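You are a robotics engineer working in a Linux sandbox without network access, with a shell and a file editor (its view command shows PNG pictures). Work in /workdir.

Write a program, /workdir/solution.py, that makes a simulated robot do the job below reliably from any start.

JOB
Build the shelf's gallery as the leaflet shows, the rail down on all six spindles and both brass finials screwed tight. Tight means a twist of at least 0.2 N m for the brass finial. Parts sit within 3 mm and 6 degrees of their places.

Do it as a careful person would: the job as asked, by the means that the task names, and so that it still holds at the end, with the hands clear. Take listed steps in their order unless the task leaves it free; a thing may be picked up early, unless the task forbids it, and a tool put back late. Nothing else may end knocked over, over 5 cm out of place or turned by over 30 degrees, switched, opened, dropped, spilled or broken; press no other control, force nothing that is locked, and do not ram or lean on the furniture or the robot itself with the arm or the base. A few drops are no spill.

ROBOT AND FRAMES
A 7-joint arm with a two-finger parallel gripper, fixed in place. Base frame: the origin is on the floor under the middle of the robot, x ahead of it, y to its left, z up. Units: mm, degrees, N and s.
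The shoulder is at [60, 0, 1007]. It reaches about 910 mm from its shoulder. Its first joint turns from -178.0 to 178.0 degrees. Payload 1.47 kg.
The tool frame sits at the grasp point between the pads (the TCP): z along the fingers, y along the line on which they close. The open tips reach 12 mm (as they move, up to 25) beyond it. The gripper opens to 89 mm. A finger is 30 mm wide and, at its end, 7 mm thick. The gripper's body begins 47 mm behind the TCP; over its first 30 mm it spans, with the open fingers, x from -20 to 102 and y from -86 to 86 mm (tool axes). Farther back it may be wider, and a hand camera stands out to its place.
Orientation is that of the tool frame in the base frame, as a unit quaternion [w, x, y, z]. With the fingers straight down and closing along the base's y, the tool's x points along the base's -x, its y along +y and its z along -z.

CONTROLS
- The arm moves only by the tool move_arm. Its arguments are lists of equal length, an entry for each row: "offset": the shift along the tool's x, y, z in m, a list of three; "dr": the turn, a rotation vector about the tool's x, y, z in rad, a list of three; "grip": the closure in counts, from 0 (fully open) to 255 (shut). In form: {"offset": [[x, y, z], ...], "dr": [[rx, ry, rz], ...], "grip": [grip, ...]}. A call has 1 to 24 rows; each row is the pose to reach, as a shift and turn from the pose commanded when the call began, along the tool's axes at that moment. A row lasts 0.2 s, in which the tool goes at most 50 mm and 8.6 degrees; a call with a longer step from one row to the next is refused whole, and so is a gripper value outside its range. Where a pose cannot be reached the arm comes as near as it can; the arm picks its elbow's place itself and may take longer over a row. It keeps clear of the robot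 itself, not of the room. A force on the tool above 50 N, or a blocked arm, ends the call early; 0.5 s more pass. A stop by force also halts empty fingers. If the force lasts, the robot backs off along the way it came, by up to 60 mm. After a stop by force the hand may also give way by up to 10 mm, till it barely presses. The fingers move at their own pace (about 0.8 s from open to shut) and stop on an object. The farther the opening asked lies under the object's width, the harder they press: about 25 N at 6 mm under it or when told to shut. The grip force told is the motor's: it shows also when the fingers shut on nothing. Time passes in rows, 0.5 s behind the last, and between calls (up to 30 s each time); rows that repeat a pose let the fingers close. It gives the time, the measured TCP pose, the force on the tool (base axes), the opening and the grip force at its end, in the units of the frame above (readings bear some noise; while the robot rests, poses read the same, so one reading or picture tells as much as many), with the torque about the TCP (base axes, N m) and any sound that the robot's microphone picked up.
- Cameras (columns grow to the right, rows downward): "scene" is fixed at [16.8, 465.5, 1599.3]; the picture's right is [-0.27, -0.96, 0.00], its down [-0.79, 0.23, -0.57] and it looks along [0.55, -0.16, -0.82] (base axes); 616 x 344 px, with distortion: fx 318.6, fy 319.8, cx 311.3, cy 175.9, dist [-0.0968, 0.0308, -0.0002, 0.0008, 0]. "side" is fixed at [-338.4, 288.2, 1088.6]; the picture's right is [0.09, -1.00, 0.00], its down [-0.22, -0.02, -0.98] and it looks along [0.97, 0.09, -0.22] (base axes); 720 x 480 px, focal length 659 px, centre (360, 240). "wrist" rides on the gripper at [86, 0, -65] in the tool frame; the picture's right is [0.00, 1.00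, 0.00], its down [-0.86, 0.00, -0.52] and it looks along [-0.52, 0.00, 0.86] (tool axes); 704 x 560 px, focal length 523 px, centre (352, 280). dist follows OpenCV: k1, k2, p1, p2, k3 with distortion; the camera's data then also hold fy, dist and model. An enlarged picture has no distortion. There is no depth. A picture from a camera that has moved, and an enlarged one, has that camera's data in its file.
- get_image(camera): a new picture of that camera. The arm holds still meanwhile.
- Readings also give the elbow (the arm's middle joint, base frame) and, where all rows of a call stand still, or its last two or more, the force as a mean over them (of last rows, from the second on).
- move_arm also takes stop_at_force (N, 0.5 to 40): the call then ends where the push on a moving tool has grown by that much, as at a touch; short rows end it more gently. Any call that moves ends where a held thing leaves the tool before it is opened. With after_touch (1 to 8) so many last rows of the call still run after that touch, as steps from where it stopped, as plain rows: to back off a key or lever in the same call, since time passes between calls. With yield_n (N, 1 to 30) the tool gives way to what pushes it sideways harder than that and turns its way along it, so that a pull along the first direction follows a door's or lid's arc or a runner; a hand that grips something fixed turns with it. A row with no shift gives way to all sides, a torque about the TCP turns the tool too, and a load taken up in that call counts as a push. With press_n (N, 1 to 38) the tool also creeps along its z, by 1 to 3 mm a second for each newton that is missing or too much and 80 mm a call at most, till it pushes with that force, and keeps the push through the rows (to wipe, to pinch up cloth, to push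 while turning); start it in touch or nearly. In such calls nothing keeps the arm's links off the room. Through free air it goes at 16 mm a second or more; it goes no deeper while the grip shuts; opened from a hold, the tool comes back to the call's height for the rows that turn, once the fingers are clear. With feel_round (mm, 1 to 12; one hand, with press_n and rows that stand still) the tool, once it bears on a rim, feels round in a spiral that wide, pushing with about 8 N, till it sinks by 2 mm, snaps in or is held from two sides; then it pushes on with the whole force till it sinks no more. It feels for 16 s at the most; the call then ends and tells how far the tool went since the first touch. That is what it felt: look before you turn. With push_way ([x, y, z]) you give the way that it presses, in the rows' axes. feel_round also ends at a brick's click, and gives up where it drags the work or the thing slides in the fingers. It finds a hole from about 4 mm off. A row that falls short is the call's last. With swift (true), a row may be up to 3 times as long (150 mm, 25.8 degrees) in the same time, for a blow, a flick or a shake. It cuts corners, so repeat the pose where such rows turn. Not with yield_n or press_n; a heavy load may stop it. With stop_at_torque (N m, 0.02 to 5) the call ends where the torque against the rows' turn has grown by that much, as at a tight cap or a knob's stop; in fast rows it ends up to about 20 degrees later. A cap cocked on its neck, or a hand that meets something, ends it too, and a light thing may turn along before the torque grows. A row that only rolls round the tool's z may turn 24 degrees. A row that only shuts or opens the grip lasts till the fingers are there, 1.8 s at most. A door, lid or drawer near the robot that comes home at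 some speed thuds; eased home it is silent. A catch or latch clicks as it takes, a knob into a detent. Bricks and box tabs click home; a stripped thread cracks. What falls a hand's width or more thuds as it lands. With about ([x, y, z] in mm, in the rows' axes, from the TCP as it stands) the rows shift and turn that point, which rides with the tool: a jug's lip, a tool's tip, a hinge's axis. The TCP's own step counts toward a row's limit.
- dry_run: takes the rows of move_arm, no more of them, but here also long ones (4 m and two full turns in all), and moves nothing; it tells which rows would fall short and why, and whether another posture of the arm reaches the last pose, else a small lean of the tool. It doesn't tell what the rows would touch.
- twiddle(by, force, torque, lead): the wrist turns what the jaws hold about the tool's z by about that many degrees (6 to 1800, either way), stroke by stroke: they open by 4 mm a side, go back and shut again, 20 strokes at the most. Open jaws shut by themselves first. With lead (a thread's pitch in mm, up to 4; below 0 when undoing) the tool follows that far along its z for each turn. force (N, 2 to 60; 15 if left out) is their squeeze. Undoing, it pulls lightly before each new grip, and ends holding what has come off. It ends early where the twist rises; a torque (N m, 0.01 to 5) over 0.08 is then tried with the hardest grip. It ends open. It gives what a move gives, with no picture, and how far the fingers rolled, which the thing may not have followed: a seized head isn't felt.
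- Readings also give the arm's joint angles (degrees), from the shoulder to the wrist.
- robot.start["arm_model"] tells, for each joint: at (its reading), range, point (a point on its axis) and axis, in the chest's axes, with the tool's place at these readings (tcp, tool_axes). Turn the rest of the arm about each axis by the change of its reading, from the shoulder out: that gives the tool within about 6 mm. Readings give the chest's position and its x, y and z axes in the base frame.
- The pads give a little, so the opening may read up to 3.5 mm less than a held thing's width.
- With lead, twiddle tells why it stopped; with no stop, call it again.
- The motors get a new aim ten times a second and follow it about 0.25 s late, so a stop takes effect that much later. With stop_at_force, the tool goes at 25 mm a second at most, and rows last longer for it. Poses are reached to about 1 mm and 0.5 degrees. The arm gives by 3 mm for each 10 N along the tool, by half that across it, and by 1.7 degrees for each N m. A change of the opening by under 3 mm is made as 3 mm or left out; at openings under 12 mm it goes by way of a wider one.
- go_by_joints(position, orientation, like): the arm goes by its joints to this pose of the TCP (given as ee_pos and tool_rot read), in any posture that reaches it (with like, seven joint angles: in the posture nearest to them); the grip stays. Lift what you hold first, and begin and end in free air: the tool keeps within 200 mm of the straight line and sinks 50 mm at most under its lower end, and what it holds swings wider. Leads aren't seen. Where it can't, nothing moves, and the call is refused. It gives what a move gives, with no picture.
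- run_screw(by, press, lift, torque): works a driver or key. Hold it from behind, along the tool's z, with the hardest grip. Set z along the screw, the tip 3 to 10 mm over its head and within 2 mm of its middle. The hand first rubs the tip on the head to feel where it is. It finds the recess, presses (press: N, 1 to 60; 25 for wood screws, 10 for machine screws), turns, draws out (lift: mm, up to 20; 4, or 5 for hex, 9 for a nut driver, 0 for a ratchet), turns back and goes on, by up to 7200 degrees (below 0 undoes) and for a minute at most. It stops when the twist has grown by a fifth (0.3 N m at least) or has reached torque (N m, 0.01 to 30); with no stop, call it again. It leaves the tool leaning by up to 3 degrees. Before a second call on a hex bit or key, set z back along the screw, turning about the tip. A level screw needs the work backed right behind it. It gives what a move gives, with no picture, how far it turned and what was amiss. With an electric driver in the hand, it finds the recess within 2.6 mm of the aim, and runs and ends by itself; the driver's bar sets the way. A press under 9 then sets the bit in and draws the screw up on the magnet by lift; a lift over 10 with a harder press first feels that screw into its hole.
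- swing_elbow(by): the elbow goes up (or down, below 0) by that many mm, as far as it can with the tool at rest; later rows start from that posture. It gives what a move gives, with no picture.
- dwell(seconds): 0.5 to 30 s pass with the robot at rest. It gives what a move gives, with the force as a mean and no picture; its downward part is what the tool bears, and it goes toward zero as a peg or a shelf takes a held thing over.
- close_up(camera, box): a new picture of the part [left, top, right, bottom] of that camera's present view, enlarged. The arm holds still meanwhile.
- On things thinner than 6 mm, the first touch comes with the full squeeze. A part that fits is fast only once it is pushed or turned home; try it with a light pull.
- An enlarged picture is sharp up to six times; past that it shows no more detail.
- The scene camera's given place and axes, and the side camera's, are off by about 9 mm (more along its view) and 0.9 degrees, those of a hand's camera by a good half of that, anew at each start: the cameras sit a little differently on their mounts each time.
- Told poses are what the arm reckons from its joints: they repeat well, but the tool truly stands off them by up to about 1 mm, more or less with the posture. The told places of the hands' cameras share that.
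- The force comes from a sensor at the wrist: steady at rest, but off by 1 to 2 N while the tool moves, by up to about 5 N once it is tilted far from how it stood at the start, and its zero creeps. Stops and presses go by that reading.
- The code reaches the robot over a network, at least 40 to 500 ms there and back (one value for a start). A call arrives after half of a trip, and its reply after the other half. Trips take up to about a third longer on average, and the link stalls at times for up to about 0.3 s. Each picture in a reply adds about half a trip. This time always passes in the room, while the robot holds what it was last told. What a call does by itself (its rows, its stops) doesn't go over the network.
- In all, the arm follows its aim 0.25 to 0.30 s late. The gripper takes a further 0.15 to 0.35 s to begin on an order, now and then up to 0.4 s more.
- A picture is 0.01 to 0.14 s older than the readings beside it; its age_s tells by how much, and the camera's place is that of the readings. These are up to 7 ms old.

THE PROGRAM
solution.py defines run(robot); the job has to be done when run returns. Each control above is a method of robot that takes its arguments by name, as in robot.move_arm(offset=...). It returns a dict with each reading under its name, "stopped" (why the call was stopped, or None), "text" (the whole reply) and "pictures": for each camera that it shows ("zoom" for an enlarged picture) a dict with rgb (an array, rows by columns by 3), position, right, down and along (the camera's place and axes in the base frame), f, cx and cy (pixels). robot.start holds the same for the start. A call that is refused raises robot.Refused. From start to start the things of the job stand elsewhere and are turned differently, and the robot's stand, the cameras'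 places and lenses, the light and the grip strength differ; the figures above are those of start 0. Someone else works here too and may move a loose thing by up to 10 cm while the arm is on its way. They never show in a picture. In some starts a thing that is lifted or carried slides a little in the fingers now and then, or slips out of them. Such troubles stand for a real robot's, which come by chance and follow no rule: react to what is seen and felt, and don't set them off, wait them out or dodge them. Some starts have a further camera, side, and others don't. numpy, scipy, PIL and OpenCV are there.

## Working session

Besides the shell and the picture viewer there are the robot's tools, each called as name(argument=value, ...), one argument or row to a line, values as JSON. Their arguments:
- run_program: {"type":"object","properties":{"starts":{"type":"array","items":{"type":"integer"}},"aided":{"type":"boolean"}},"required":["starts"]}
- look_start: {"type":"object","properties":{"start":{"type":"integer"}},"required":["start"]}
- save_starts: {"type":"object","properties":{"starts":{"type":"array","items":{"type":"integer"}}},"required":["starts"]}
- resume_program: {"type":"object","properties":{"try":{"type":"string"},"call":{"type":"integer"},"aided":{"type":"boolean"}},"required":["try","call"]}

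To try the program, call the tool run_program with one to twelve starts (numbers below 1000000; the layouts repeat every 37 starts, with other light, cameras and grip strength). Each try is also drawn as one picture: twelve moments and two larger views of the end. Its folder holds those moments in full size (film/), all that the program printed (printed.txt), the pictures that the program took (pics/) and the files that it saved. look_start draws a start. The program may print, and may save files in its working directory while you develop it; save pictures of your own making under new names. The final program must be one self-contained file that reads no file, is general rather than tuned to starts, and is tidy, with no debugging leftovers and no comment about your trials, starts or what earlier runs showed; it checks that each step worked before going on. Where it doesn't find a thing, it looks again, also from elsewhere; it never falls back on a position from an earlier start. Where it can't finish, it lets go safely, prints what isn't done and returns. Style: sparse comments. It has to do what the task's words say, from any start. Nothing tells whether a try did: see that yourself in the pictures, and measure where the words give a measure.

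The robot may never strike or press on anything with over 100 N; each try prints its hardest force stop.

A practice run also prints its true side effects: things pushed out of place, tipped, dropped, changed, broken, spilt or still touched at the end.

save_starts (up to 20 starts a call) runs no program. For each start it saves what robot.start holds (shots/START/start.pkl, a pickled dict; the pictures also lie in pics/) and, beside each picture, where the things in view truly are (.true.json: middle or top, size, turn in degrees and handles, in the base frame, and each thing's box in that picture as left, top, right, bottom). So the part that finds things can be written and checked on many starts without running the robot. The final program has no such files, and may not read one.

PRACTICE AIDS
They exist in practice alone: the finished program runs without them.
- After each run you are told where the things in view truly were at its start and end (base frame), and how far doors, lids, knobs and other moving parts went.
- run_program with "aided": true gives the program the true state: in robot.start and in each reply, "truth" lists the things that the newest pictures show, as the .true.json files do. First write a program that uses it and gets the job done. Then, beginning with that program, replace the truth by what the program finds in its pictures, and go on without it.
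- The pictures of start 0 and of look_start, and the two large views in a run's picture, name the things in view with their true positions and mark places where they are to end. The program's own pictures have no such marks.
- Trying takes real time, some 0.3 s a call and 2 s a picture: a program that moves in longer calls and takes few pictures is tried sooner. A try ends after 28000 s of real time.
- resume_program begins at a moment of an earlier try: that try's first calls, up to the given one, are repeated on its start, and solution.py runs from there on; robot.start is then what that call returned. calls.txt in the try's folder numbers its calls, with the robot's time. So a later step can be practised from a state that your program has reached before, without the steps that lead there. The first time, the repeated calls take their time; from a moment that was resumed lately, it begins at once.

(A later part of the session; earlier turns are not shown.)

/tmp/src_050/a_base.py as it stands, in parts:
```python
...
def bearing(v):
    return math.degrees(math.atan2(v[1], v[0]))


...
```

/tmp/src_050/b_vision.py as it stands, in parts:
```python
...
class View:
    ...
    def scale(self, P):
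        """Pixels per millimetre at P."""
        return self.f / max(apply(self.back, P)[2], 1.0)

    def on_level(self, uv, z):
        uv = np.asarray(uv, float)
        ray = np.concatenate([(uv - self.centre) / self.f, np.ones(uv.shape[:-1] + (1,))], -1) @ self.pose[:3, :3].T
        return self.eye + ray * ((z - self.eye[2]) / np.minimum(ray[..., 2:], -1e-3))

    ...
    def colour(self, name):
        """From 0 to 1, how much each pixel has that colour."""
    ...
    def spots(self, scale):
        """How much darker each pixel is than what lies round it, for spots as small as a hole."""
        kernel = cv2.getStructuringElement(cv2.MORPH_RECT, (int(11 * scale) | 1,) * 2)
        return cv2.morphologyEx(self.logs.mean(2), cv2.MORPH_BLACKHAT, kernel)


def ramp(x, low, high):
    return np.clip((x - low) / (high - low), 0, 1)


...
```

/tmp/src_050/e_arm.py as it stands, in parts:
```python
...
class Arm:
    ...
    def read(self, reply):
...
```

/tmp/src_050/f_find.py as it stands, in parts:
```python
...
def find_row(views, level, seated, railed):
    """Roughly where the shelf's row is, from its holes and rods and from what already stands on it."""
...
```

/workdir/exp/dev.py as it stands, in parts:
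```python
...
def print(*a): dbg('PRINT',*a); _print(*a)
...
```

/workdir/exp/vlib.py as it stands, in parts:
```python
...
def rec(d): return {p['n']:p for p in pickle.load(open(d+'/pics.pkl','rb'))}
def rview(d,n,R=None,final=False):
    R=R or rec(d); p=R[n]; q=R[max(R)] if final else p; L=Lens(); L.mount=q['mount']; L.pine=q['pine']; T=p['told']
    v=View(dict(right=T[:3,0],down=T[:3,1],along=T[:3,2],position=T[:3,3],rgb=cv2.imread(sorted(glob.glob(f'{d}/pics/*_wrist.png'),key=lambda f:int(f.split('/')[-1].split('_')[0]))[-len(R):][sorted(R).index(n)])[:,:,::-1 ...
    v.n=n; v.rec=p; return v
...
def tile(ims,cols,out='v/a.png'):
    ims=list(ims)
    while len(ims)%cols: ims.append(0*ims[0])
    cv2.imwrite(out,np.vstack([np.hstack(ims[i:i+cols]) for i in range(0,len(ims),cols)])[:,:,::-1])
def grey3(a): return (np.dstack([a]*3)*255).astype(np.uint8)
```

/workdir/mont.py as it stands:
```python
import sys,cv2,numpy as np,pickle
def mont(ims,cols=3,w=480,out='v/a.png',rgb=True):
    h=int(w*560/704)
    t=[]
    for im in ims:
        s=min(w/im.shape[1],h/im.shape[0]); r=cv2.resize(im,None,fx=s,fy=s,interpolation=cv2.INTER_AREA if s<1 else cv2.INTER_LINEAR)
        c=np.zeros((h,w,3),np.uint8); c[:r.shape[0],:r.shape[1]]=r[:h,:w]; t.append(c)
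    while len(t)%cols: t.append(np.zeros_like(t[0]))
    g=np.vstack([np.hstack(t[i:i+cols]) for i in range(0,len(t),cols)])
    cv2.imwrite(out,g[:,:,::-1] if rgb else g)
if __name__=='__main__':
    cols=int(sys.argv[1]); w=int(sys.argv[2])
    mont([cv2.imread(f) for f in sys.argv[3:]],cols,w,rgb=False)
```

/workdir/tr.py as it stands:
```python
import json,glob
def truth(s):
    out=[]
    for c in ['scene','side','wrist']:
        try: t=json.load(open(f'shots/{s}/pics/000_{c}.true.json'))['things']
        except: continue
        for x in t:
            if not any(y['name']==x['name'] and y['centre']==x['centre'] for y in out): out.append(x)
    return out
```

run_program(
  starts=[70,83,90,91,92,93,94,95,96,97,98,99],
  aided=true,
)

```text
start 70: the program ran to its end; ended at 1170 s after 460 calls; force stops 0; side effects: none; picture: runs/050_start70/film.png
truly, at the start (base frame, mm): pine shelf board middle [535.0, 313.0, 791.0], turned -59.0 degrees; white gallery spindle middle [199.0, 485.0, 787.0], turned -46.0 degrees; green gallery spindle middle [248.0, 435.0, 787.0], turned -46.0 degrees; white gallery spindle middle [242.0, 527.0, 787.0], turned -46.0 degrees; gallery post middle [403.0, 553.0, 768.0], turned 39.0 degrees; white gallery spindle middle [632.0, -6.0, 787.0], turned -49.0 degrees; green gallery spindle middle [679.0, -58.0, 787.0], turned -49.0 degrees; white gallery spindle middle [677.0, 34.0, 787.0], turned -49.0 degrees; gallery post middle [770.0, 130.0, 768.0], turned -27.0 degrees; gallery rail middle [389.0, 174.0, 763.0], turned -43.0 degrees; brass finial middle [134.0, 464.0, 754.0], turned -136.0 degrees; brass finial middle [631.0, -65.0, 761.0], turned -73.0 degrees; rail board middle [389.0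, 174.0, 748.0], turned -43.0 degrees; shelf leaflet middle [678.0, 525.0, 873.0], turned -51.0 degrees; baluster board middle [697.0, 4.0, 749.0], turned -49.0 degrees; spindle board middle [263.0, 499.0, 749.0], turned -46.0 degrees
truly, at the end (base frame, mm): pine shelf board middle [535.0, 310.0, 791.0], turned -59.0 degrees; white gallery spindle middle [492.0, 314.0, 790.0], turned -90.0 degrees; green gallery spindle middle [465.0, 359.0, 790.0], turned -59.0 degrees; white gallery spindle middle [439.0, 404.0, 790.0], turned -60.0 degrees; gallery post middle [412.0, 448.0, 790.0], turned 24.0 degrees; white gallery spindle middle [519.0, 271.0, 790.0], turned -17.0 degrees; green gallery spindle middle [545.0, 225.0, 790.0], turned -16.0 degrees; white gallery spindle middle [573.0, 181.0, 790.0], turned -47.0 degrees; gallery post middle [599.0, 136.0, 790.0], turned -26.0 degrees; gallery rail middle [505.0, 293.0, 825.0], turned -59.0 degrees; brass finial middle [599.0, 136.0, 847.0], turned -163.0 degrees; brass finial middle [412.0, 448.0, 847.0], turned 31.0 degrees; rail board middle [389.0, 174.0, 748.0], turned -43.0 degrees; shelf leaflet middle [678.0, 525.0, 873.0], turned -51.0 degrees; baluster board middle [697.0, 4.0, 749.0], turned -49.0 degrees
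looking again: the finial has moved
looking again: it slipped out of the fingers
the gallery is built

start 83: the program ran to its end; ended at 1160 s after 352 calls; force stops 0; side effects: none; picture: runs/050_start83/film.png
truly, at the start (base frame, mm): pine shelf board middle [456.0, 241.0, 791.0], turned -43.0 degrees; white gallery spindle middle [171.0, 519.0, 787.0], turned -68.0 degrees; green gallery spindle middle [197.0, 455.0, 787.0], turned -68.0 degrees; white gallery spindle middle [227.0, 542.0, 787.0], turned -68.0 degrees; gallery post middle [174.0, 341.0, 768.0], turned 123.0 degrees; white gallery spindle middle [613.0, -17.0, 787.0], turned -37.0 degrees; green gallery spindle middle [669.0, -60.0, 787.0], turned -37.0 degrees; white gallery spindle middle [649.0, 31.0, 787.0], turned -37.0 degrees; gallery post middle [747.0, 68.0, 777.0], turned 114.0 degrees; gallery rail middle [340.0, 144.0, 763.0], turned -44.0 degrees; brass finial middle [110.0, 492.0, 752.0], turned -180.0 degrees; brass finial middle [541.0, -38.0, 752.0], turned 44.0 degrees; spindle board middle [235.0, 508.0, 749.0], turned -68.0 degrees; rail board middle [340.0, 144.0, 748.0], turned -44.0 degrees
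truly, at the end (base frame, mm): pine shelf board middle [449.0, 240.0, 791.0], turned -43.0 degrees; white gallery spindle middle [406.0, 233.0, 790.0], turned -101.0 degrees; green gallery spindle middle [368.0, 268.0, 790.0], turned -109.0 degrees; white gallery spindle middle [330.0, 303.0, 790.0], turned -34.0 degrees; gallery post middle [292.0, 339.0, 790.0], turned 114.0 degrees; white gallery spindle middle [520.0, 127.0, 790.0], turned -21.0 degrees; green gallery spindle middle [482.0, 162.0, 790.0], turned -28.0 degrees; white gallery spindle middle [444.0, 198.0, 790.0], turned -5.0 degrees; gallery post middle [558.0, 91.0, 790.0], turned 115.0 degrees; gallery rail middle [425.0, 216.0, 825.0], turned -43.0 degrees; brass finial middle [292.0, 339.0, 847.0], turned 50.0 degrees; brass finial middle [558.0, 91.0, 847.0], turned 105.0 degrees; rail board middle [340.0, 144.0, 748.0], turned -44.0 degrees; spindle board middle [235.0, 508.0, 749.0], turned -68.0 degrees; shelf leaflet middle [676.0, 456.0, 873.0], turned -37.0 degrees
the gallery is built

start 90: the program ran to its end; ended at 1112 s after 363 calls; force stops 0; side effects: none; picture: runs/050_start90/film.png
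truly, at the start (base frame, mm): pine shelf board middle [442.0, 378.0, 791.0], turned -42.0 degrees; white gallery spindle middle [127.0, 559.0, 787.0], turned -45.0 degrees; green gallery spindle middle [177.0, 509.0, 787.0], turned -45.0 degrees; white gallery spindle middle [169.0, 601.0, 787.0], turned -45.0 degrees; gallery post middle [156.0, 675.0, 768.0], turned 12.0 degrees; white gallery spindle middle [611.0, 134.0, 787.0], turned -66.0 degrees; green gallery spindle middle [640.0, 70.0, 787.0], turned -66.0 degrees; white gallery spindle middle [666.0, 158.0, 787.0], turned -66.0 degrees; gallery post middle [733.0, 85.0, 777.0], turned -66.0 degrees; gallery rail middle [284.0, 311.0, 763.0], turned 129.0 degrees; brass finial middle [214.0, 594.0, 761.0], turned -41.0 degrees; brass finial middle [585.0, -10.0, 752.0], turned 165.0 degrees; rail board middle [306.0, 263.0, 748.0], turned -53.0 degrees; shelf leaflet middle [667.0, 489.0, 873.0], turned -49.0 degrees; spindle board middle [191.0, 573.0, 749.0], turned -45.0 degrees
truly, at the end (base frame, mm): pine shelf board middle [439.0, 376.0, 791.0], turned -43.0 degrees; white gallery spindle middle [396.0, 369.0, 790.0], turned -88.0 degrees; green gallery spindle middle [358.0, 403.0, 790.0], turned -73.0 degrees; white gallery spindle middle [319.0, 439.0, 790.0], turned -43.0 degrees; gallery post middle [282.0, 474.0, 790.0], turned -7.0 degrees; white gallery spindle middle [510.0, 262.0, 790.0], turned -62.0 degrees; green gallery spindle middle [472.0, 298.0, 790.0], turned -35.0 degrees; white gallery spindle middle [434.0, 333.0, 790.0], turned -31.0 degrees; gallery post middle [548.0, 227.0, 790.0], turned -36.0 degrees; gallery rail middle [415.0, 350.0, 825.0], turned 137.0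 degrees; brass finial middle [282.0, 474.0, 847.0], turned -168.0 degrees; brass finial middle [549.0, 227.0, 847.0], turned -90.0 degrees; baluster board middle [676.0, 124.0, 749.0], turned -66.0 degrees; shelf leaflet middle [667.0, 489.0, 873.0], turned -49.0 degrees; rail board middle [306.0, 263.0, 748.0], turned -53.0 degrees
the gallery is built

start 91: the program ran to its end; ended at 998 s after 392 calls; force stops 0; side effects: none; picture: runs/050_start91/film.png
truly, at the start (base frame, mm): pine shelf board middle [537.0, 465.0, 791.0], turned -53.0 degrees; white gallery spindle middle [174.0, 586.0, 787.0], turned -45.0 degrees; green gallery spindle middle [224.0, 537.0, 787.0], turned -45.0 degrees; white gallery spindle middle [216.0, 629.0, 787.0], turned -45.0 degrees; gallery post middle [194.0, 716.0, 768.0], turned 86.0 degrees; white gallery spindle middle [668.0, 188.0, 787.0], turned -64.0 degrees; green gallery spindle middle [698.0, 125.0, 787.0], turned -64.0 degrees; white gallery spindle middle [722.0, 214.0, 787.0], turned -64.0 degrees; gallery post middle [652.0, 119.0, 777.0], turned -141.0 degrees; gallery rail middle [390.0, 321.0, 763.0], turned -50.0 degrees; brass finial middle [233.0, 749.0, 752.0], turned -61.0 degrees; brass finial middle [836.0, 176.0, 761.0], turned -160.0 degrees; spindle board middle [237.0, 601.0, 749.0], turned -45.0 degrees; rail board middle [390.0, 321.0, 748.0], turned -50.0 degrees
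truly, at the end (base frame, mm): pine shelf board middle [537.0, 460.0, 791.0], turned -53.0 degrees; white gallery spindle middle [494.0, 459.0, 790.0], turned -67.0 degrees; green gallery spindle middle [463.0, 501.0, 790.0], turned -67.0 degrees; white gallery spindle middle [431.0, 542.0, 790.0], turned -53.0 degrees; gallery post middle [400.0, 583.0, 790.0], turned 64.0 degrees; white gallery spindle middle [588.0, 335.0, 790.0], turned -70.0 degrees; green gallery spindle middle [556.0, 376.0, 790.0], turned -40.0 degrees; white gallery spindle middle [525.0, 418.0, 790.0], turned -41.0 degrees; gallery post middle [620.0, 294.0, 790.0], turned -135.0 degrees; gallery rail middle [510.0, 439.0, 825.0], turned -53.0 degrees; brass finial middle [399.0, 584.0, 847.0], turned 55.0 degrees; brass finial middle [619.0, 294.0, 847.0], turned -104.0 degrees; baluster board middle [733.0, 180.0, 749.0], turned -64.0 degrees; rail board middle [390.0, 321.0, 748.0], turned -50.0 degrees; shelf leaflet middle [765.0, 603.0, 873.0], turned -34.0 degrees
the gallery is built

start 92: the program ran to its end; ended at 972 s after 375 calls; force stops 0; side effects: none; picture: runs/050_start92/film.png
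truly, at the start (base frame, mm): pine shelf board middle [552.0, 387.0, 791.0], turned -47.0 degrees; white gallery spindle middle [221.0, 607.0, 787.0], turned -45.0 degrees; green gallery spindle middle [270.0, 557.0, 787.0], turned -45.0 degrees; white gallery spindle middle [263.0, 649.0, 787.0], turned -45.0 degrees; gallery post middle [361.0, 681.0, 777.0], turned 133.0 degrees; white gallery spindle middle [713.0, 140.0, 787.0], turned -41.0 degrees; green gallery spindle middle [766.0, 94.0, 787.0], turned -41.0 degrees; white gallery spindle middle [752.0, 186.0, 787.0], turned -41.0 degrees; gallery post middle [791.0, 255.0, 777.0], turned -117.0 degrees; gallery rail middle [489.0, 285.0, 763.0], turned -49.0 degrees; brass finial middle [207.0, 511.0, 752.0], turned 179.0 degrees; brass finial middle [663.0, 57.0, 752.0], turned 179.0 degrees; rail board middle [437.0, 328.0, 748.0], turned -47.0 degrees; spindle board middle [284.0, 621.0, 749.0], turned -45.0 degrees
truly, at the end (base frame, mm): pine shelf board middle [548.0, 386.0, 791.0], turned -48.0 degrees; white gallery spindle middle [505.0, 382.0, 790.0], turned -93.0 degrees; green gallery spindle middle [470.0, 420.0, 790.0], turned -77.0 degrees; white gallery spindle middle [435.0, 458.0, 790.0], turned -51.0 degrees; gallery post middle [400.0, 497.0, 790.0], turned 125.0 degrees; white gallery spindle middle [610.0, 266.0, 790.0], turned -26.0 degrees; green gallery spindle middle [575.0, 304.0, 790.0], turned -28.0 degrees; white gallery spindle middle [540.0, 343.0, 790.0], turned -13.0 degrees; gallery post middle [645.0, 227.0, 790.0], turned -105.0 degrees; gallery rail middle [523.0, 362.0, 825.0], turned -48.0 degrees; brass finial middle [400.0, 497.0, 847.0], turned 141.0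 degrees; brass finial middle [645.0, 228.0, 847.0], turned -41.0 degrees; rail board middle [437.0, 328.0, 748.0], turned -47.0 degrees; shelf leaflet middle [618.0, 653.0, 873.0], turned -34.0 degrees; spindle board middle [284.0, 621.0, 749.0], turned -45.0 degrees
the gallery is built

start 93: the program ran to its end; ended at 1379 s after 550 calls; force stops 0; side effects: none; picture: runs/050_start93/film.png
truly, at the start (base frame, mm): pine shelf board middle [442.0, 373.0, 791.0], turned -44.0 degrees; white gallery spindle middle [161.0, 643.0, 787.0], turned -47.0 degrees; green gallery spindle middle [210.0, 592.0, 787.0], turned -47.0 degrees; white gallery spindle middle [205.0, 684.0, 787.0], turned -47.0 degrees; gallery post middle [154.0, 592.0, 777.0], turned 115.0 degrees; white gallery spindle middle [572.0, 89.0, 787.0], turned -41.0 degrees; green gallery spindle middle [625.0, 43.0, 787.0], turned -41.0 degrees; white gallery spindle middle [612.0, 134.0, 787.0], turned -41.0 degrees; gallery post middle [677.0, 150.0, 777.0], turned -47.0 degrees; gallery rail middle [399.0, 261.0, 746.0], turned -50.0 degrees; brass finial middle [216.0, 521.0, 754.0], turned -35.0 degrees; brass finial middle [766.0, 188.0, 752.0], turned -67.0 degrees; baluster board middle [635.0, 107.0, 749.0], turned -41.0 degrees; rail board middle [326.0, 275.0, 748.0], turned -50.0 degrees
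truly, at the end (base frame, mm): pine shelf board middle [439.0, 373.0, 791.0], turned -44.0 degrees; white gallery spindle middle [321.0, 438.0, 790.0], turned -45.0 degrees; green gallery spindle middle [359.0, 402.0, 790.0], turned -75.0 degrees; white gallery spindle middle [396.0, 366.0, 790.0], turned -76.0 degrees; gallery post middle [284.0, 474.0, 790.0], turned 101.0 degrees; white gallery spindle middle [434.0, 331.0, 790.0], turned 6.0 degrees; green gallery spindle middle [471.0, 294.0, 790.0], turned -13.0 degrees; white gallery spindle middle [509.0, 258.0, 790.0], turned -39.0 degrees; gallery post middle [548.0, 223.0, 790.0], turned -36.0 degrees; gallery rail middle [416.0, 348.0, 825.0], turned -44.0 degrees; brass finial middle [284.0, 474.0, 847.0], turned -12.0 degrees; brass finial middle [547.0, 223.0, 847.0], turned 47.0 degrees; spindle board middle [225.0, 655.0, 749.0], turned -47.0 degrees; rail board middle [325.0, 274.0, 748.0], turned -49.0 degrees; shelf leaflet middle [625.0, 545.0, 873.0], turned -60.0 degrees
looking again: the finial has moved
looking again: the arm was stopped: the held thing left the tool; the commanded pose is now the measured one
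looking again: the arm was stopped: the held thing left the tool; the commanded pose is now the measured one
the gallery is built

start 94: the program ran to its end; ended at 1120 s after 385 calls; force stops 0; side effects: none; picture: runs/050_start94/film.png
truly, at the start (base frame, mm): pine shelf board middle [474.0, 458.0, 791.0], turned -40.0 degrees; white gallery spindle middle [125.0, 696.0, 787.0], turned -79.0 degrees; green gallery spindle middle [139.0, 627.0, 787.0], turned -79.0 degrees; white gallery spindle middle [184.0, 708.0, 787.0], turned -79.0 degrees; gallery post middle [257.0, 690.0, 777.0], turned 25.0 degrees; white gallery spindle middle [607.0, 156.0, 787.0], turned -62.0 degrees; green gallery spindle middle [641.0, 95.0, 787.0], turned -62.0 degrees; white gallery spindle middle [660.0, 185.0, 787.0], turned -62.0 degrees; gallery post middle [668.0, 135.0, 777.0], turned 14.0 degrees; gallery rail middle [354.0, 341.0, 760.0], turned -59.0 degrees; brass finial middle [205.0, 634.0, 761.0], turned 173.0 degrees; brass finial middle [529.0, 36.0, 752.0], turned 24.0 degrees; baluster board middle [672.0, 152.0, 749.0], turned -62.0 degrees; rail board middle [313.0, 351.0, 748.0], turned -45.0 degrees
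truly, at the end (base frame, mm): pine shelf board middle [466.0, 461.0, 791.0], turned -40.0 degrees; white gallery spindle middle [424.0, 451.0, 790.0], turned -115.0 degrees; green gallery spindle middle [384.0, 484.0, 790.0], turned -116.0 degrees; white gallery spindle middle [344.0, 518.0, 790.0], turned -89.0 degrees; gallery post middle [305.0, 552.0, 790.0], turned 15.0 degrees; white gallery spindle middle [543.0, 351.0, 790.0], turned -57.0 degrees; green gallery spindle middle [503.0, 384.0, 790.0], turned -41.0 degrees; white gallery spindle middle [463.0, 417.0, 790.0], turned -26.0 degrees; gallery post middle [583.0, 317.0, 790.0], turned 33.0 degrees; gallery rail middle [443.0, 434.0, 825.0], turned -40.0 degrees; brass finial middle [304.0, 552.0, 847.0], turned 122.0 degrees; brass finial middle [582.0, 317.0, 847.0], turned -66.0 degrees; baluster board middle [672.0, 152.0, 749.0], turned -62.0 degrees; rail board middle [313.0, 351.0, 748.0], turned -45.0 degrees; shelf leaflet middle [616.0, 649.0, 873.0], turned -57.0 degrees
the gallery is built

start 95: the program ran to its end; ended at 1088 s after 405 calls; force stops 0; side effects: none; picture: runs/050_start95/film.png
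truly, at the start (base frame, mm): pine shelf board middle [490.0, 364.0, 791.0], turned -46.0 degrees; white gallery spindle middle [162.0, 523.0, 787.0], turned -45.0 degrees; green gallery spindle middle [212.0, 474.0, 787.0], turned -45.0 degrees; white gallery spindle middle [205.0, 566.0, 787.0], turned -45.0 degrees; gallery post middle [85.0, 484.0, 768.0], turned -170.0 degrees; white gallery spindle middle [615.0, 71.0, 787.0], turned -45.0 degrees; green gallery spindle middle [665.0, 22.0, 787.0], turned -45.0 degrees; white gallery spindle middle [658.0, 114.0, 787.0], turned -45.0 degrees; gallery post middle [823.0, 92.0, 768.0], turned 70.0 degrees; gallery rail middle [437.0, 156.0, 763.0], turned 137.0 degrees; brass finial middle [335.0, 597.0, 754.0], turned -23.0 degrees; brass finial middle [746.0, -14.0, 752.0], turned 150.0 degrees; spindle board middle [226.0, 537.0, 749.0], turned -45.0 degrees; rail board middle [392.0, 184.0, 748.0], turned -51.0 degrees
truly, at the end (base frame, mm): pine shelf board middle [489.0, 362.0, 791.0], turned -47.0 degrees; white gallery spindle middle [446.0, 357.0, 790.0], turned -77.0 degrees; green gallery spindle middle [410.0, 395.0, 790.0], turned -77.0 degrees; white gallery spindle middle [375.0, 433.0, 790.0], turned -47.0 degrees; gallery post middle [340.0, 471.0, 790.0], turned 171.0 degrees; white gallery spindle middle [553.0, 244.0, 790.0], turned -32.0 degrees; green gallery spindle middle [517.0, 281.0, 790.0], turned -17.0 degrees; white gallery spindle middle [482.0, 319.0, 790.0], turned -17.0 degrees; gallery post middle [588.0, 206.0, 790.0], turned 111.0 degrees; gallery rail middle [464.0, 338.0, 825.0], turned 133.0 degrees; brass finial middle [339.0, 471.0, 847.0], turned -11.0 degrees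; brass finial middle [588.0, 205.0, 847.0], turned 58.0 degrees; baluster board middle [679.0, 85.0, 749.0], turned -45.0 degrees; rail board middle [392.0, 184.0, 748.0], turned -51.0 degrees; shelf leaflet middle [648.0, 495.0, 873.0], turned -48.0 degrees
the gallery is built

start 96: the program ran to its end; ended at 1041 s after 389 calls; force stops 0; side effects: none; picture: runs/050_start96/film.png
truly, at the start (base frame, mm): pine shelf board middle [454.0, 382.0, 791.0], turned -46.0 degrees; white gallery spindle middle [91.0, 523.0, 787.0], turned -44.0 degrees; green gallery spindle middle [141.0, 474.0, 787.0], turned -44.0 degrees; white gallery spindle middle [133.0, 566.0, 787.0], turned -44.0 degrees; gallery post middle [202.0, 629.0, 777.0], turned -165.0 degrees; white gallery spindle middle [556.0, 92.0, 787.0], turned -46.0 degrees; green gallery spindle middle [604.0, 42.0, 787.0], turned -46.0 degrees; white gallery spindle middle [599.0, 134.0, 787.0], turned -46.0 degrees; gallery post middle [704.0, 233.0, 768.0], turned 22.0 degrees; gallery rail middle [325.0, 283.0, 763.0], turned -44.0 degrees; brass finial middle [188.0, 530.0, 761.0], turned 136.0 degrees; brass finial middle [773.0, 174.0, 752.0], turned 22.0 degrees; spindle board middle [154.0, 538.0, 749.0], turned -44.0 degrees; rail board middle [362.0, 257.0, 748.0], turned -35.0 degrees
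truly, at the end (base frame, mm): pine shelf board middle [453.0, 382.0, 791.0], turned -46.0 degrees; white gallery spindle middle [410.0, 377.0, 790.0], turned -91.0 degrees; green gallery spindle middle [373.0, 414.0, 790.0], turned -60.0 degrees; white gallery spindle middle [338.0, 452.0, 790.0], turned -60.0 degrees; gallery post middle [301.0, 488.0, 790.0], turned 170.0 degrees; white gallery spindle middle [518.0, 265.0, 790.0], turned -47.0 degrees; green gallery spindle middle [481.0, 302.0, 790.0], turned -17.0 degrees; white gallery spindle middle [446.0, 340.0, 790.0], turned -35.0 degrees; gallery post middle [554.0, 227.0, 790.0], turned 42.0 degrees; gallery rail middle [428.0, 357.0, 825.0], turned -46.0 degrees; brass finial middle [301.0, 489.0, 847.0], turned -148.0 degrees; brass finial middle [554.0, 227.0, 847.0], turned -97.0 degrees; spindle board middle [154.0, 538.0, 749.0], turned -44.0 degrees; rail board middle [362.0, 257.0, 748.0], turned -35.0 degrees; shelf leaflet middle [638.0, 556.0, 873.0], turned -31.0 degrees
looking again: the finial has moved
the gallery is built

start 97: the program ran to its end; ended at 1281 s after 423 calls; force stops 0; side effects: none; picture: runs/050_start97/film.png
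truly, at the start (base frame, mm): pine shelf board middle [486.0, 403.0, 791.0], turned -45.0 degrees; white gallery spindle middle [162.0, 594.0, 787.0], turned -45.0 degrees; green gallery spindle middle [212.0, 545.0, 787.0], turned -45.0 degrees; white gallery spindle middle [205.0, 636.0, 787.0], turned -45.0 degrees; gallery post middle [355.0, 609.0, 768.0], turned -137.0 degrees; white gallery spindle middle [615.0, 142.0, 787.0], turned -45.0 degrees; green gallery spindle middle [665.0, 92.0, 787.0], turned -45.0 degrees; white gallery spindle middle [658.0, 184.0, 787.0], turned -45.0 degrees; gallery post middle [593.0, 42.0, 751.0], turned -42.0 degrees; gallery rail middle [325.0, 314.0, 762.0], turned -30.0 degrees; brass finial middle [291.0, 712.0, 752.0], turned 167.0 degrees; brass finial middle [757.0, 274.0, 752.0], turned -94.0 degrees
truly, at the end (base frame, mm): pine shelf board middle [486.0, 404.0, 791.0], turned -46.0 degrees; white gallery spindle middle [443.0, 399.0, 790.0], turned -76.0 degrees; green gallery spindle middle [407.0, 437.0, 790.0], turned -76.0 degrees; white gallery spindle middle [371.0, 474.0, 790.0], turned -46.0 degrees; gallery post middle [335.0, 511.0, 790.0], turned -145.0 degrees; white gallery spindle middle [479.0, 361.0, 790.0], turned -16.0 degrees; green gallery spindle middle [515.0, 324.0, 790.0], turned -31.0 degrees; white gallery spindle middle [550.0, 286.0, 790.0], turned -46.0 degrees; gallery post middle [586.0, 248.0, 790.0], turned 37.0 degrees; gallery rail middle [461.0, 380.0, 825.0], turned -46.0 degrees; brass finial middle [335.0, 512.0, 847.0], turned 166.0 degrees; brass finial middle [586.0, 248.0, 847.0], turned 155.0 degrees; spindle board middle [226.0, 608.0, 749.0], turned -45.0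 degrees; rail board middle [368.0, 297.0, 748.0], turned -45.0 degrees; shelf leaflet middle [678.0, 608.0, 873.0], turned -45.0 degrees
the gallery is built

start 98: the program ran to its end; ended at 1317 s after 388 calls; force stops 0; side effects: none; picture: runs/050_start98/film.png
truly, at the start (base frame, mm): pine shelf board middle [567.0, 372.0, 791.0], turned -45.0 degrees; white gallery spindle middle [268.0, 559.0, 787.0], turned -45.0 degrees; green gallery spindle middle [318.0, 509.0, 787.0], turned -45.0 degrees; white gallery spindle middle [311.0, 601.0, 787.0], turned -45.0 degrees; gallery post middle [190.0, 565.0, 768.0], turned 142.0 degrees; white gallery spindle middle [664.0, 52.0, 787.0], turned -45.0 degrees; green gallery spindle middle [714.0, 3.0, 787.0], turned -45.0 degrees; white gallery spindle middle [706.0, 95.0, 787.0], turned -45.0 degrees; gallery post middle [806.0, 111.0, 777.0], turned -63.0 degrees; gallery rail middle [485.0, 254.0, 763.0], turned 139.0 degrees; brass finial middle [341.0, 623.0, 761.0], turned -152.0 degrees; brass finial middle [888.0, 86.0, 752.0], turned 159.0 degrees; rail board middle [514.0, 222.0, 748.0], turned -32.0 degrees; baluster board middle [728.0, 66.0, 749.0], turned -45.0 degrees
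truly, at the end (base frame, mm): pine shelf board middle [567.0, 372.0, 791.0], turned -45.0 degrees; white gallery spindle middle [268.0, 559.0, 787.0], turned -45.0 degrees; green gallery spindle middle [318.0, 509.0, 787.0], turned -45.0 degrees; white gallery spindle middle [311.0, 601.0, 787.0], turned -45.0 degrees; gallery post middle [190.0, 565.0, 768.0], turned 142.0 degrees; white gallery spindle middle [664.0, 52.0, 787.0], turned -45.0 degrees; green gallery spindle middle [714.0, 3.0, 787.0], turned -45.0 degrees; white gallery spindle middle [706.0, 95.0, 787.0], turned -45.0 degrees; gallery post middle [806.0, 111.0, 777.0], turned -63.0 degrees; gallery rail middle [485.0, 254.0, 763.0], turned 139.0 degrees; brass finial middle [341.0, 623.0, 761.0], turned -152.0 degrees; brass finial middle [888.0, 86.0, 752.0], turned 159.0 degrees
looking again: the shelf is nowhere to be seen
looking again: the shelf is nowhere to be seen
looking again: the shelf is nowhere to be seen
looking again: the shelf is nowhere to be seen
looking again: the shelf is nowhere to be seen
looking again: the shelf is nowhere to be seen
looking again: the shelf is nowhere to be seen
looking again: the shelf is nowhere to be seen
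looking again: the shelf is nowhere to be seen
looking again: the shelf is nowhere to be seen
looking again: the shelf is nowhere to be seen
not done: post 1 is not in its place; white spindle 2 is not in its place; green spindle 3 is not in its place; white spindle 4 is not in its place; white spindle 5 is not in its place; green spindle 6 is not in its place; white spindle 7 is not in its place; post 8 is not in its place; the rail is not down; finial 1 is not tight; finial 2 is not tight

start 99: the program ran to its end; ended at 976 s after 384 calls; force stops 0; side effects: none; picture: runs/050_start99/film.png
truly, at the start (base frame, mm): pine shelf board middle [405.0, 341.0, 791.0], turned -45.0 degrees; white gallery spindle middle [92.0, 523.0, 787.0], turned -45.0 degrees; green gallery spindle middle [141.0, 474.0, 787.0], turned -45.0 degrees; white gallery spindle middle [134.0, 566.0, 787.0], turned -45.0 degrees; gallery post middle [237.0, 642.0, 751.0], turned -48.0 degrees; white gallery spindle middle [506.0, 10.0, 787.0], turned -53.0 degrees; green gallery spindle middle [547.0, -46.0, 787.0], turned -53.0 degrees; white gallery spindle middle [554.0, 46.0, 787.0], turned -53.0 degrees; gallery post middle [661.0, 216.0, 768.0], turned -39.0 degrees; gallery rail middle [281.0, 220.0, 763.0], turned -37.0 degrees; brass finial middle [13.0, 538.0, 752.0], turned 147.0 degrees; brass finial middle [629.0, 78.0, 761.0], turned -169.0 degrees; spindle board middle [155.0, 537.0, 749.0], turned -45.0 degrees; rail board middle [281.0, 220.0, 748.0], turned -37.0 degrees
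truly, at the end (base frame, mm): pine shelf board middle [404.0, 340.0, 791.0], turned -45.0 degrees; white gallery spindle middle [361.0, 334.0, 790.0], turned -90.0 degrees; green gallery spindle middle [324.0, 371.0, 790.0], turned -85.0 degrees; white gallery spindle middle [288.0, 409.0, 790.0], turned -60.0 degrees; gallery post middle [251.0, 445.0, 790.0], turned -83.0 degrees; white gallery spindle middle [470.0, 223.0, 790.0], turned -39.0 degrees; green gallery spindle middle [434.0, 260.0, 790.0], turned -23.0 degrees; white gallery spindle middle [397.0, 297.0, 790.0], turned 0.0 degrees; gallery post middle [507.0, 186.0, 790.0], turned -25.0 degrees; gallery rail middle [378.0, 315.0, 825.0], turned -46.0 degrees; brass finial middle [251.0, 445.0, 847.0], turned -34.0 degrees; brass finial middle [507.0, 186.0, 847.0], turned 141.0 degrees; baluster board middle [570.0, 15.0, 749.0], turned -53.0 degrees; rail board middle [281.0, 220.0, 748.0], turned -37.0 degrees
the gallery is built
```

```bash
cd /workdir && ./sm 050 | cut -c1-330 && cat > /tmp/a.py <<'E'
exec(open('exp/vlib.py').read())
d='runs/050_start98'; R=rec(d); ns=sorted(R)[:16]; vs=[rview(d,n,R) for n in ns]
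for k in (1,2,3,4,8,12,16):
    T,s=find_row(vs[:k],762,(),False); print(k,T[:3,3],round(bearing(T[:3,0])),round(s,2))
ims=[]
for v in (vs[0],vs[8]):
    ims+=[cv2.resize(x,(470,374),interpolation=cv2.INTER_AREA) for x in (v.rgb,np.dstack([v.colour('brass'),v.colour('green'),v.colour('white')]).__mul__(255).astype(np.uint8),grey3(ramp(v.spots(v.scale(v.on_level(v.centre,762))),0.4,0.7)))]
tile(ims,3)
E
python3 /tmp/a.py
```

```text
== 050_start70 END calls 460 pics 127 real 1636 cpu 158 rods:0 press:5 feel:0 restage:5 astray:0 high:158
277:the finial has moved|297:it slipped out of the fingers|352:the gallery is built|
== 050_start83 END calls 352 pics 95 real 1637 cpu 102 rods:0 press:4 feel:0 restage:2 astray:0 high:200
276:the gallery is built|
== 050_start90 END calls 361 pics 95 real 1556 cpu 117 rods:0 press:2 feel:0 restage:2 astray:0 high:158
281:the gallery is built|
== 050_start91 END calls 391 pics 100 real 1471 cpu 103 rods:0 press:3 feel:0 restage:3 astray:0 high:128
298:the gallery is built|
== 050_start92 END calls 374 pics 97 real 1408 cpu 100 rods:0 press:4 feel:1 restage:2 astray:1 high:139
282:the gallery is built|
== 050_start93 END calls 549 pics 155 real 1756 cpu 212 rods:0 press:2 feel:0 restage:7 astray:0 high:130
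218:the finial has moved|247:the arm was stopped: the held thing left the tool|296:the arm was stopped: the held thing left the tool|415:the gallery is built|
== 050_start94 END calls 385 pics 100 real 1804 cpu 113 rods:4 press:9 feel:1 restage:2 astray:0 high:147
309:the gallery is built|
== 050_start95 END calls 405 pics 103 real 1566 cpu 128 rods:0 press:7 feel:0 restage:4 astray:0 high:154
321:the gallery is built|
== 050_start96 END calls 389 pics 110 real 1495 cpu 114 rods:2 press:4 feel:0 restage:3 astray:0 high:131
204:the finial has moved|299:the gallery is built|
== 050_start97 END calls 422 pics 105 real 1816 cpu 127 rods:0 press:4 feel:2 restage:4 astray:0 high:150
331:the gallery is built|
== 050_start98 END calls 388 pics 176 real 1730 cpu 777 rods:0 press:0 feel:0 restage:0 astray:0 high:
2:the shelf is nowhere to be seen|6:the shelf is nowhere to be seen|10:the shelf is nowhere to be seen|14:the shelf is nowhere to be seen|19:the shelf is nowhere to be seen|24:the shelf is nowhere to be seen|28:the shelf is nowhere to be seen|33:the shelf is nowhere to be seen|36:the shelf is nowhere to be seen|40:the shelf is n
== 050_start99 END calls 382 pics 100 real 1461 cpu 105 rods:0 press:2 feel:0 restage:3 astray:0 high:149
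302:the gallery is built|
1 [536.89 347.94 762.  ] 135 0.43
2 [536.72 346.9  762.  ] 136 0.45
3 [537.5  348.67 762.  ] 135 0.44
4 [537.85 347.99 762.  ] 135 0.46
8 [537.18 346.6  762.  ] 136 0.46
12 [536.39 346.81 762.  ] 135 0.53
16 [537.19 347.88 762.  ] 135 0.51
```

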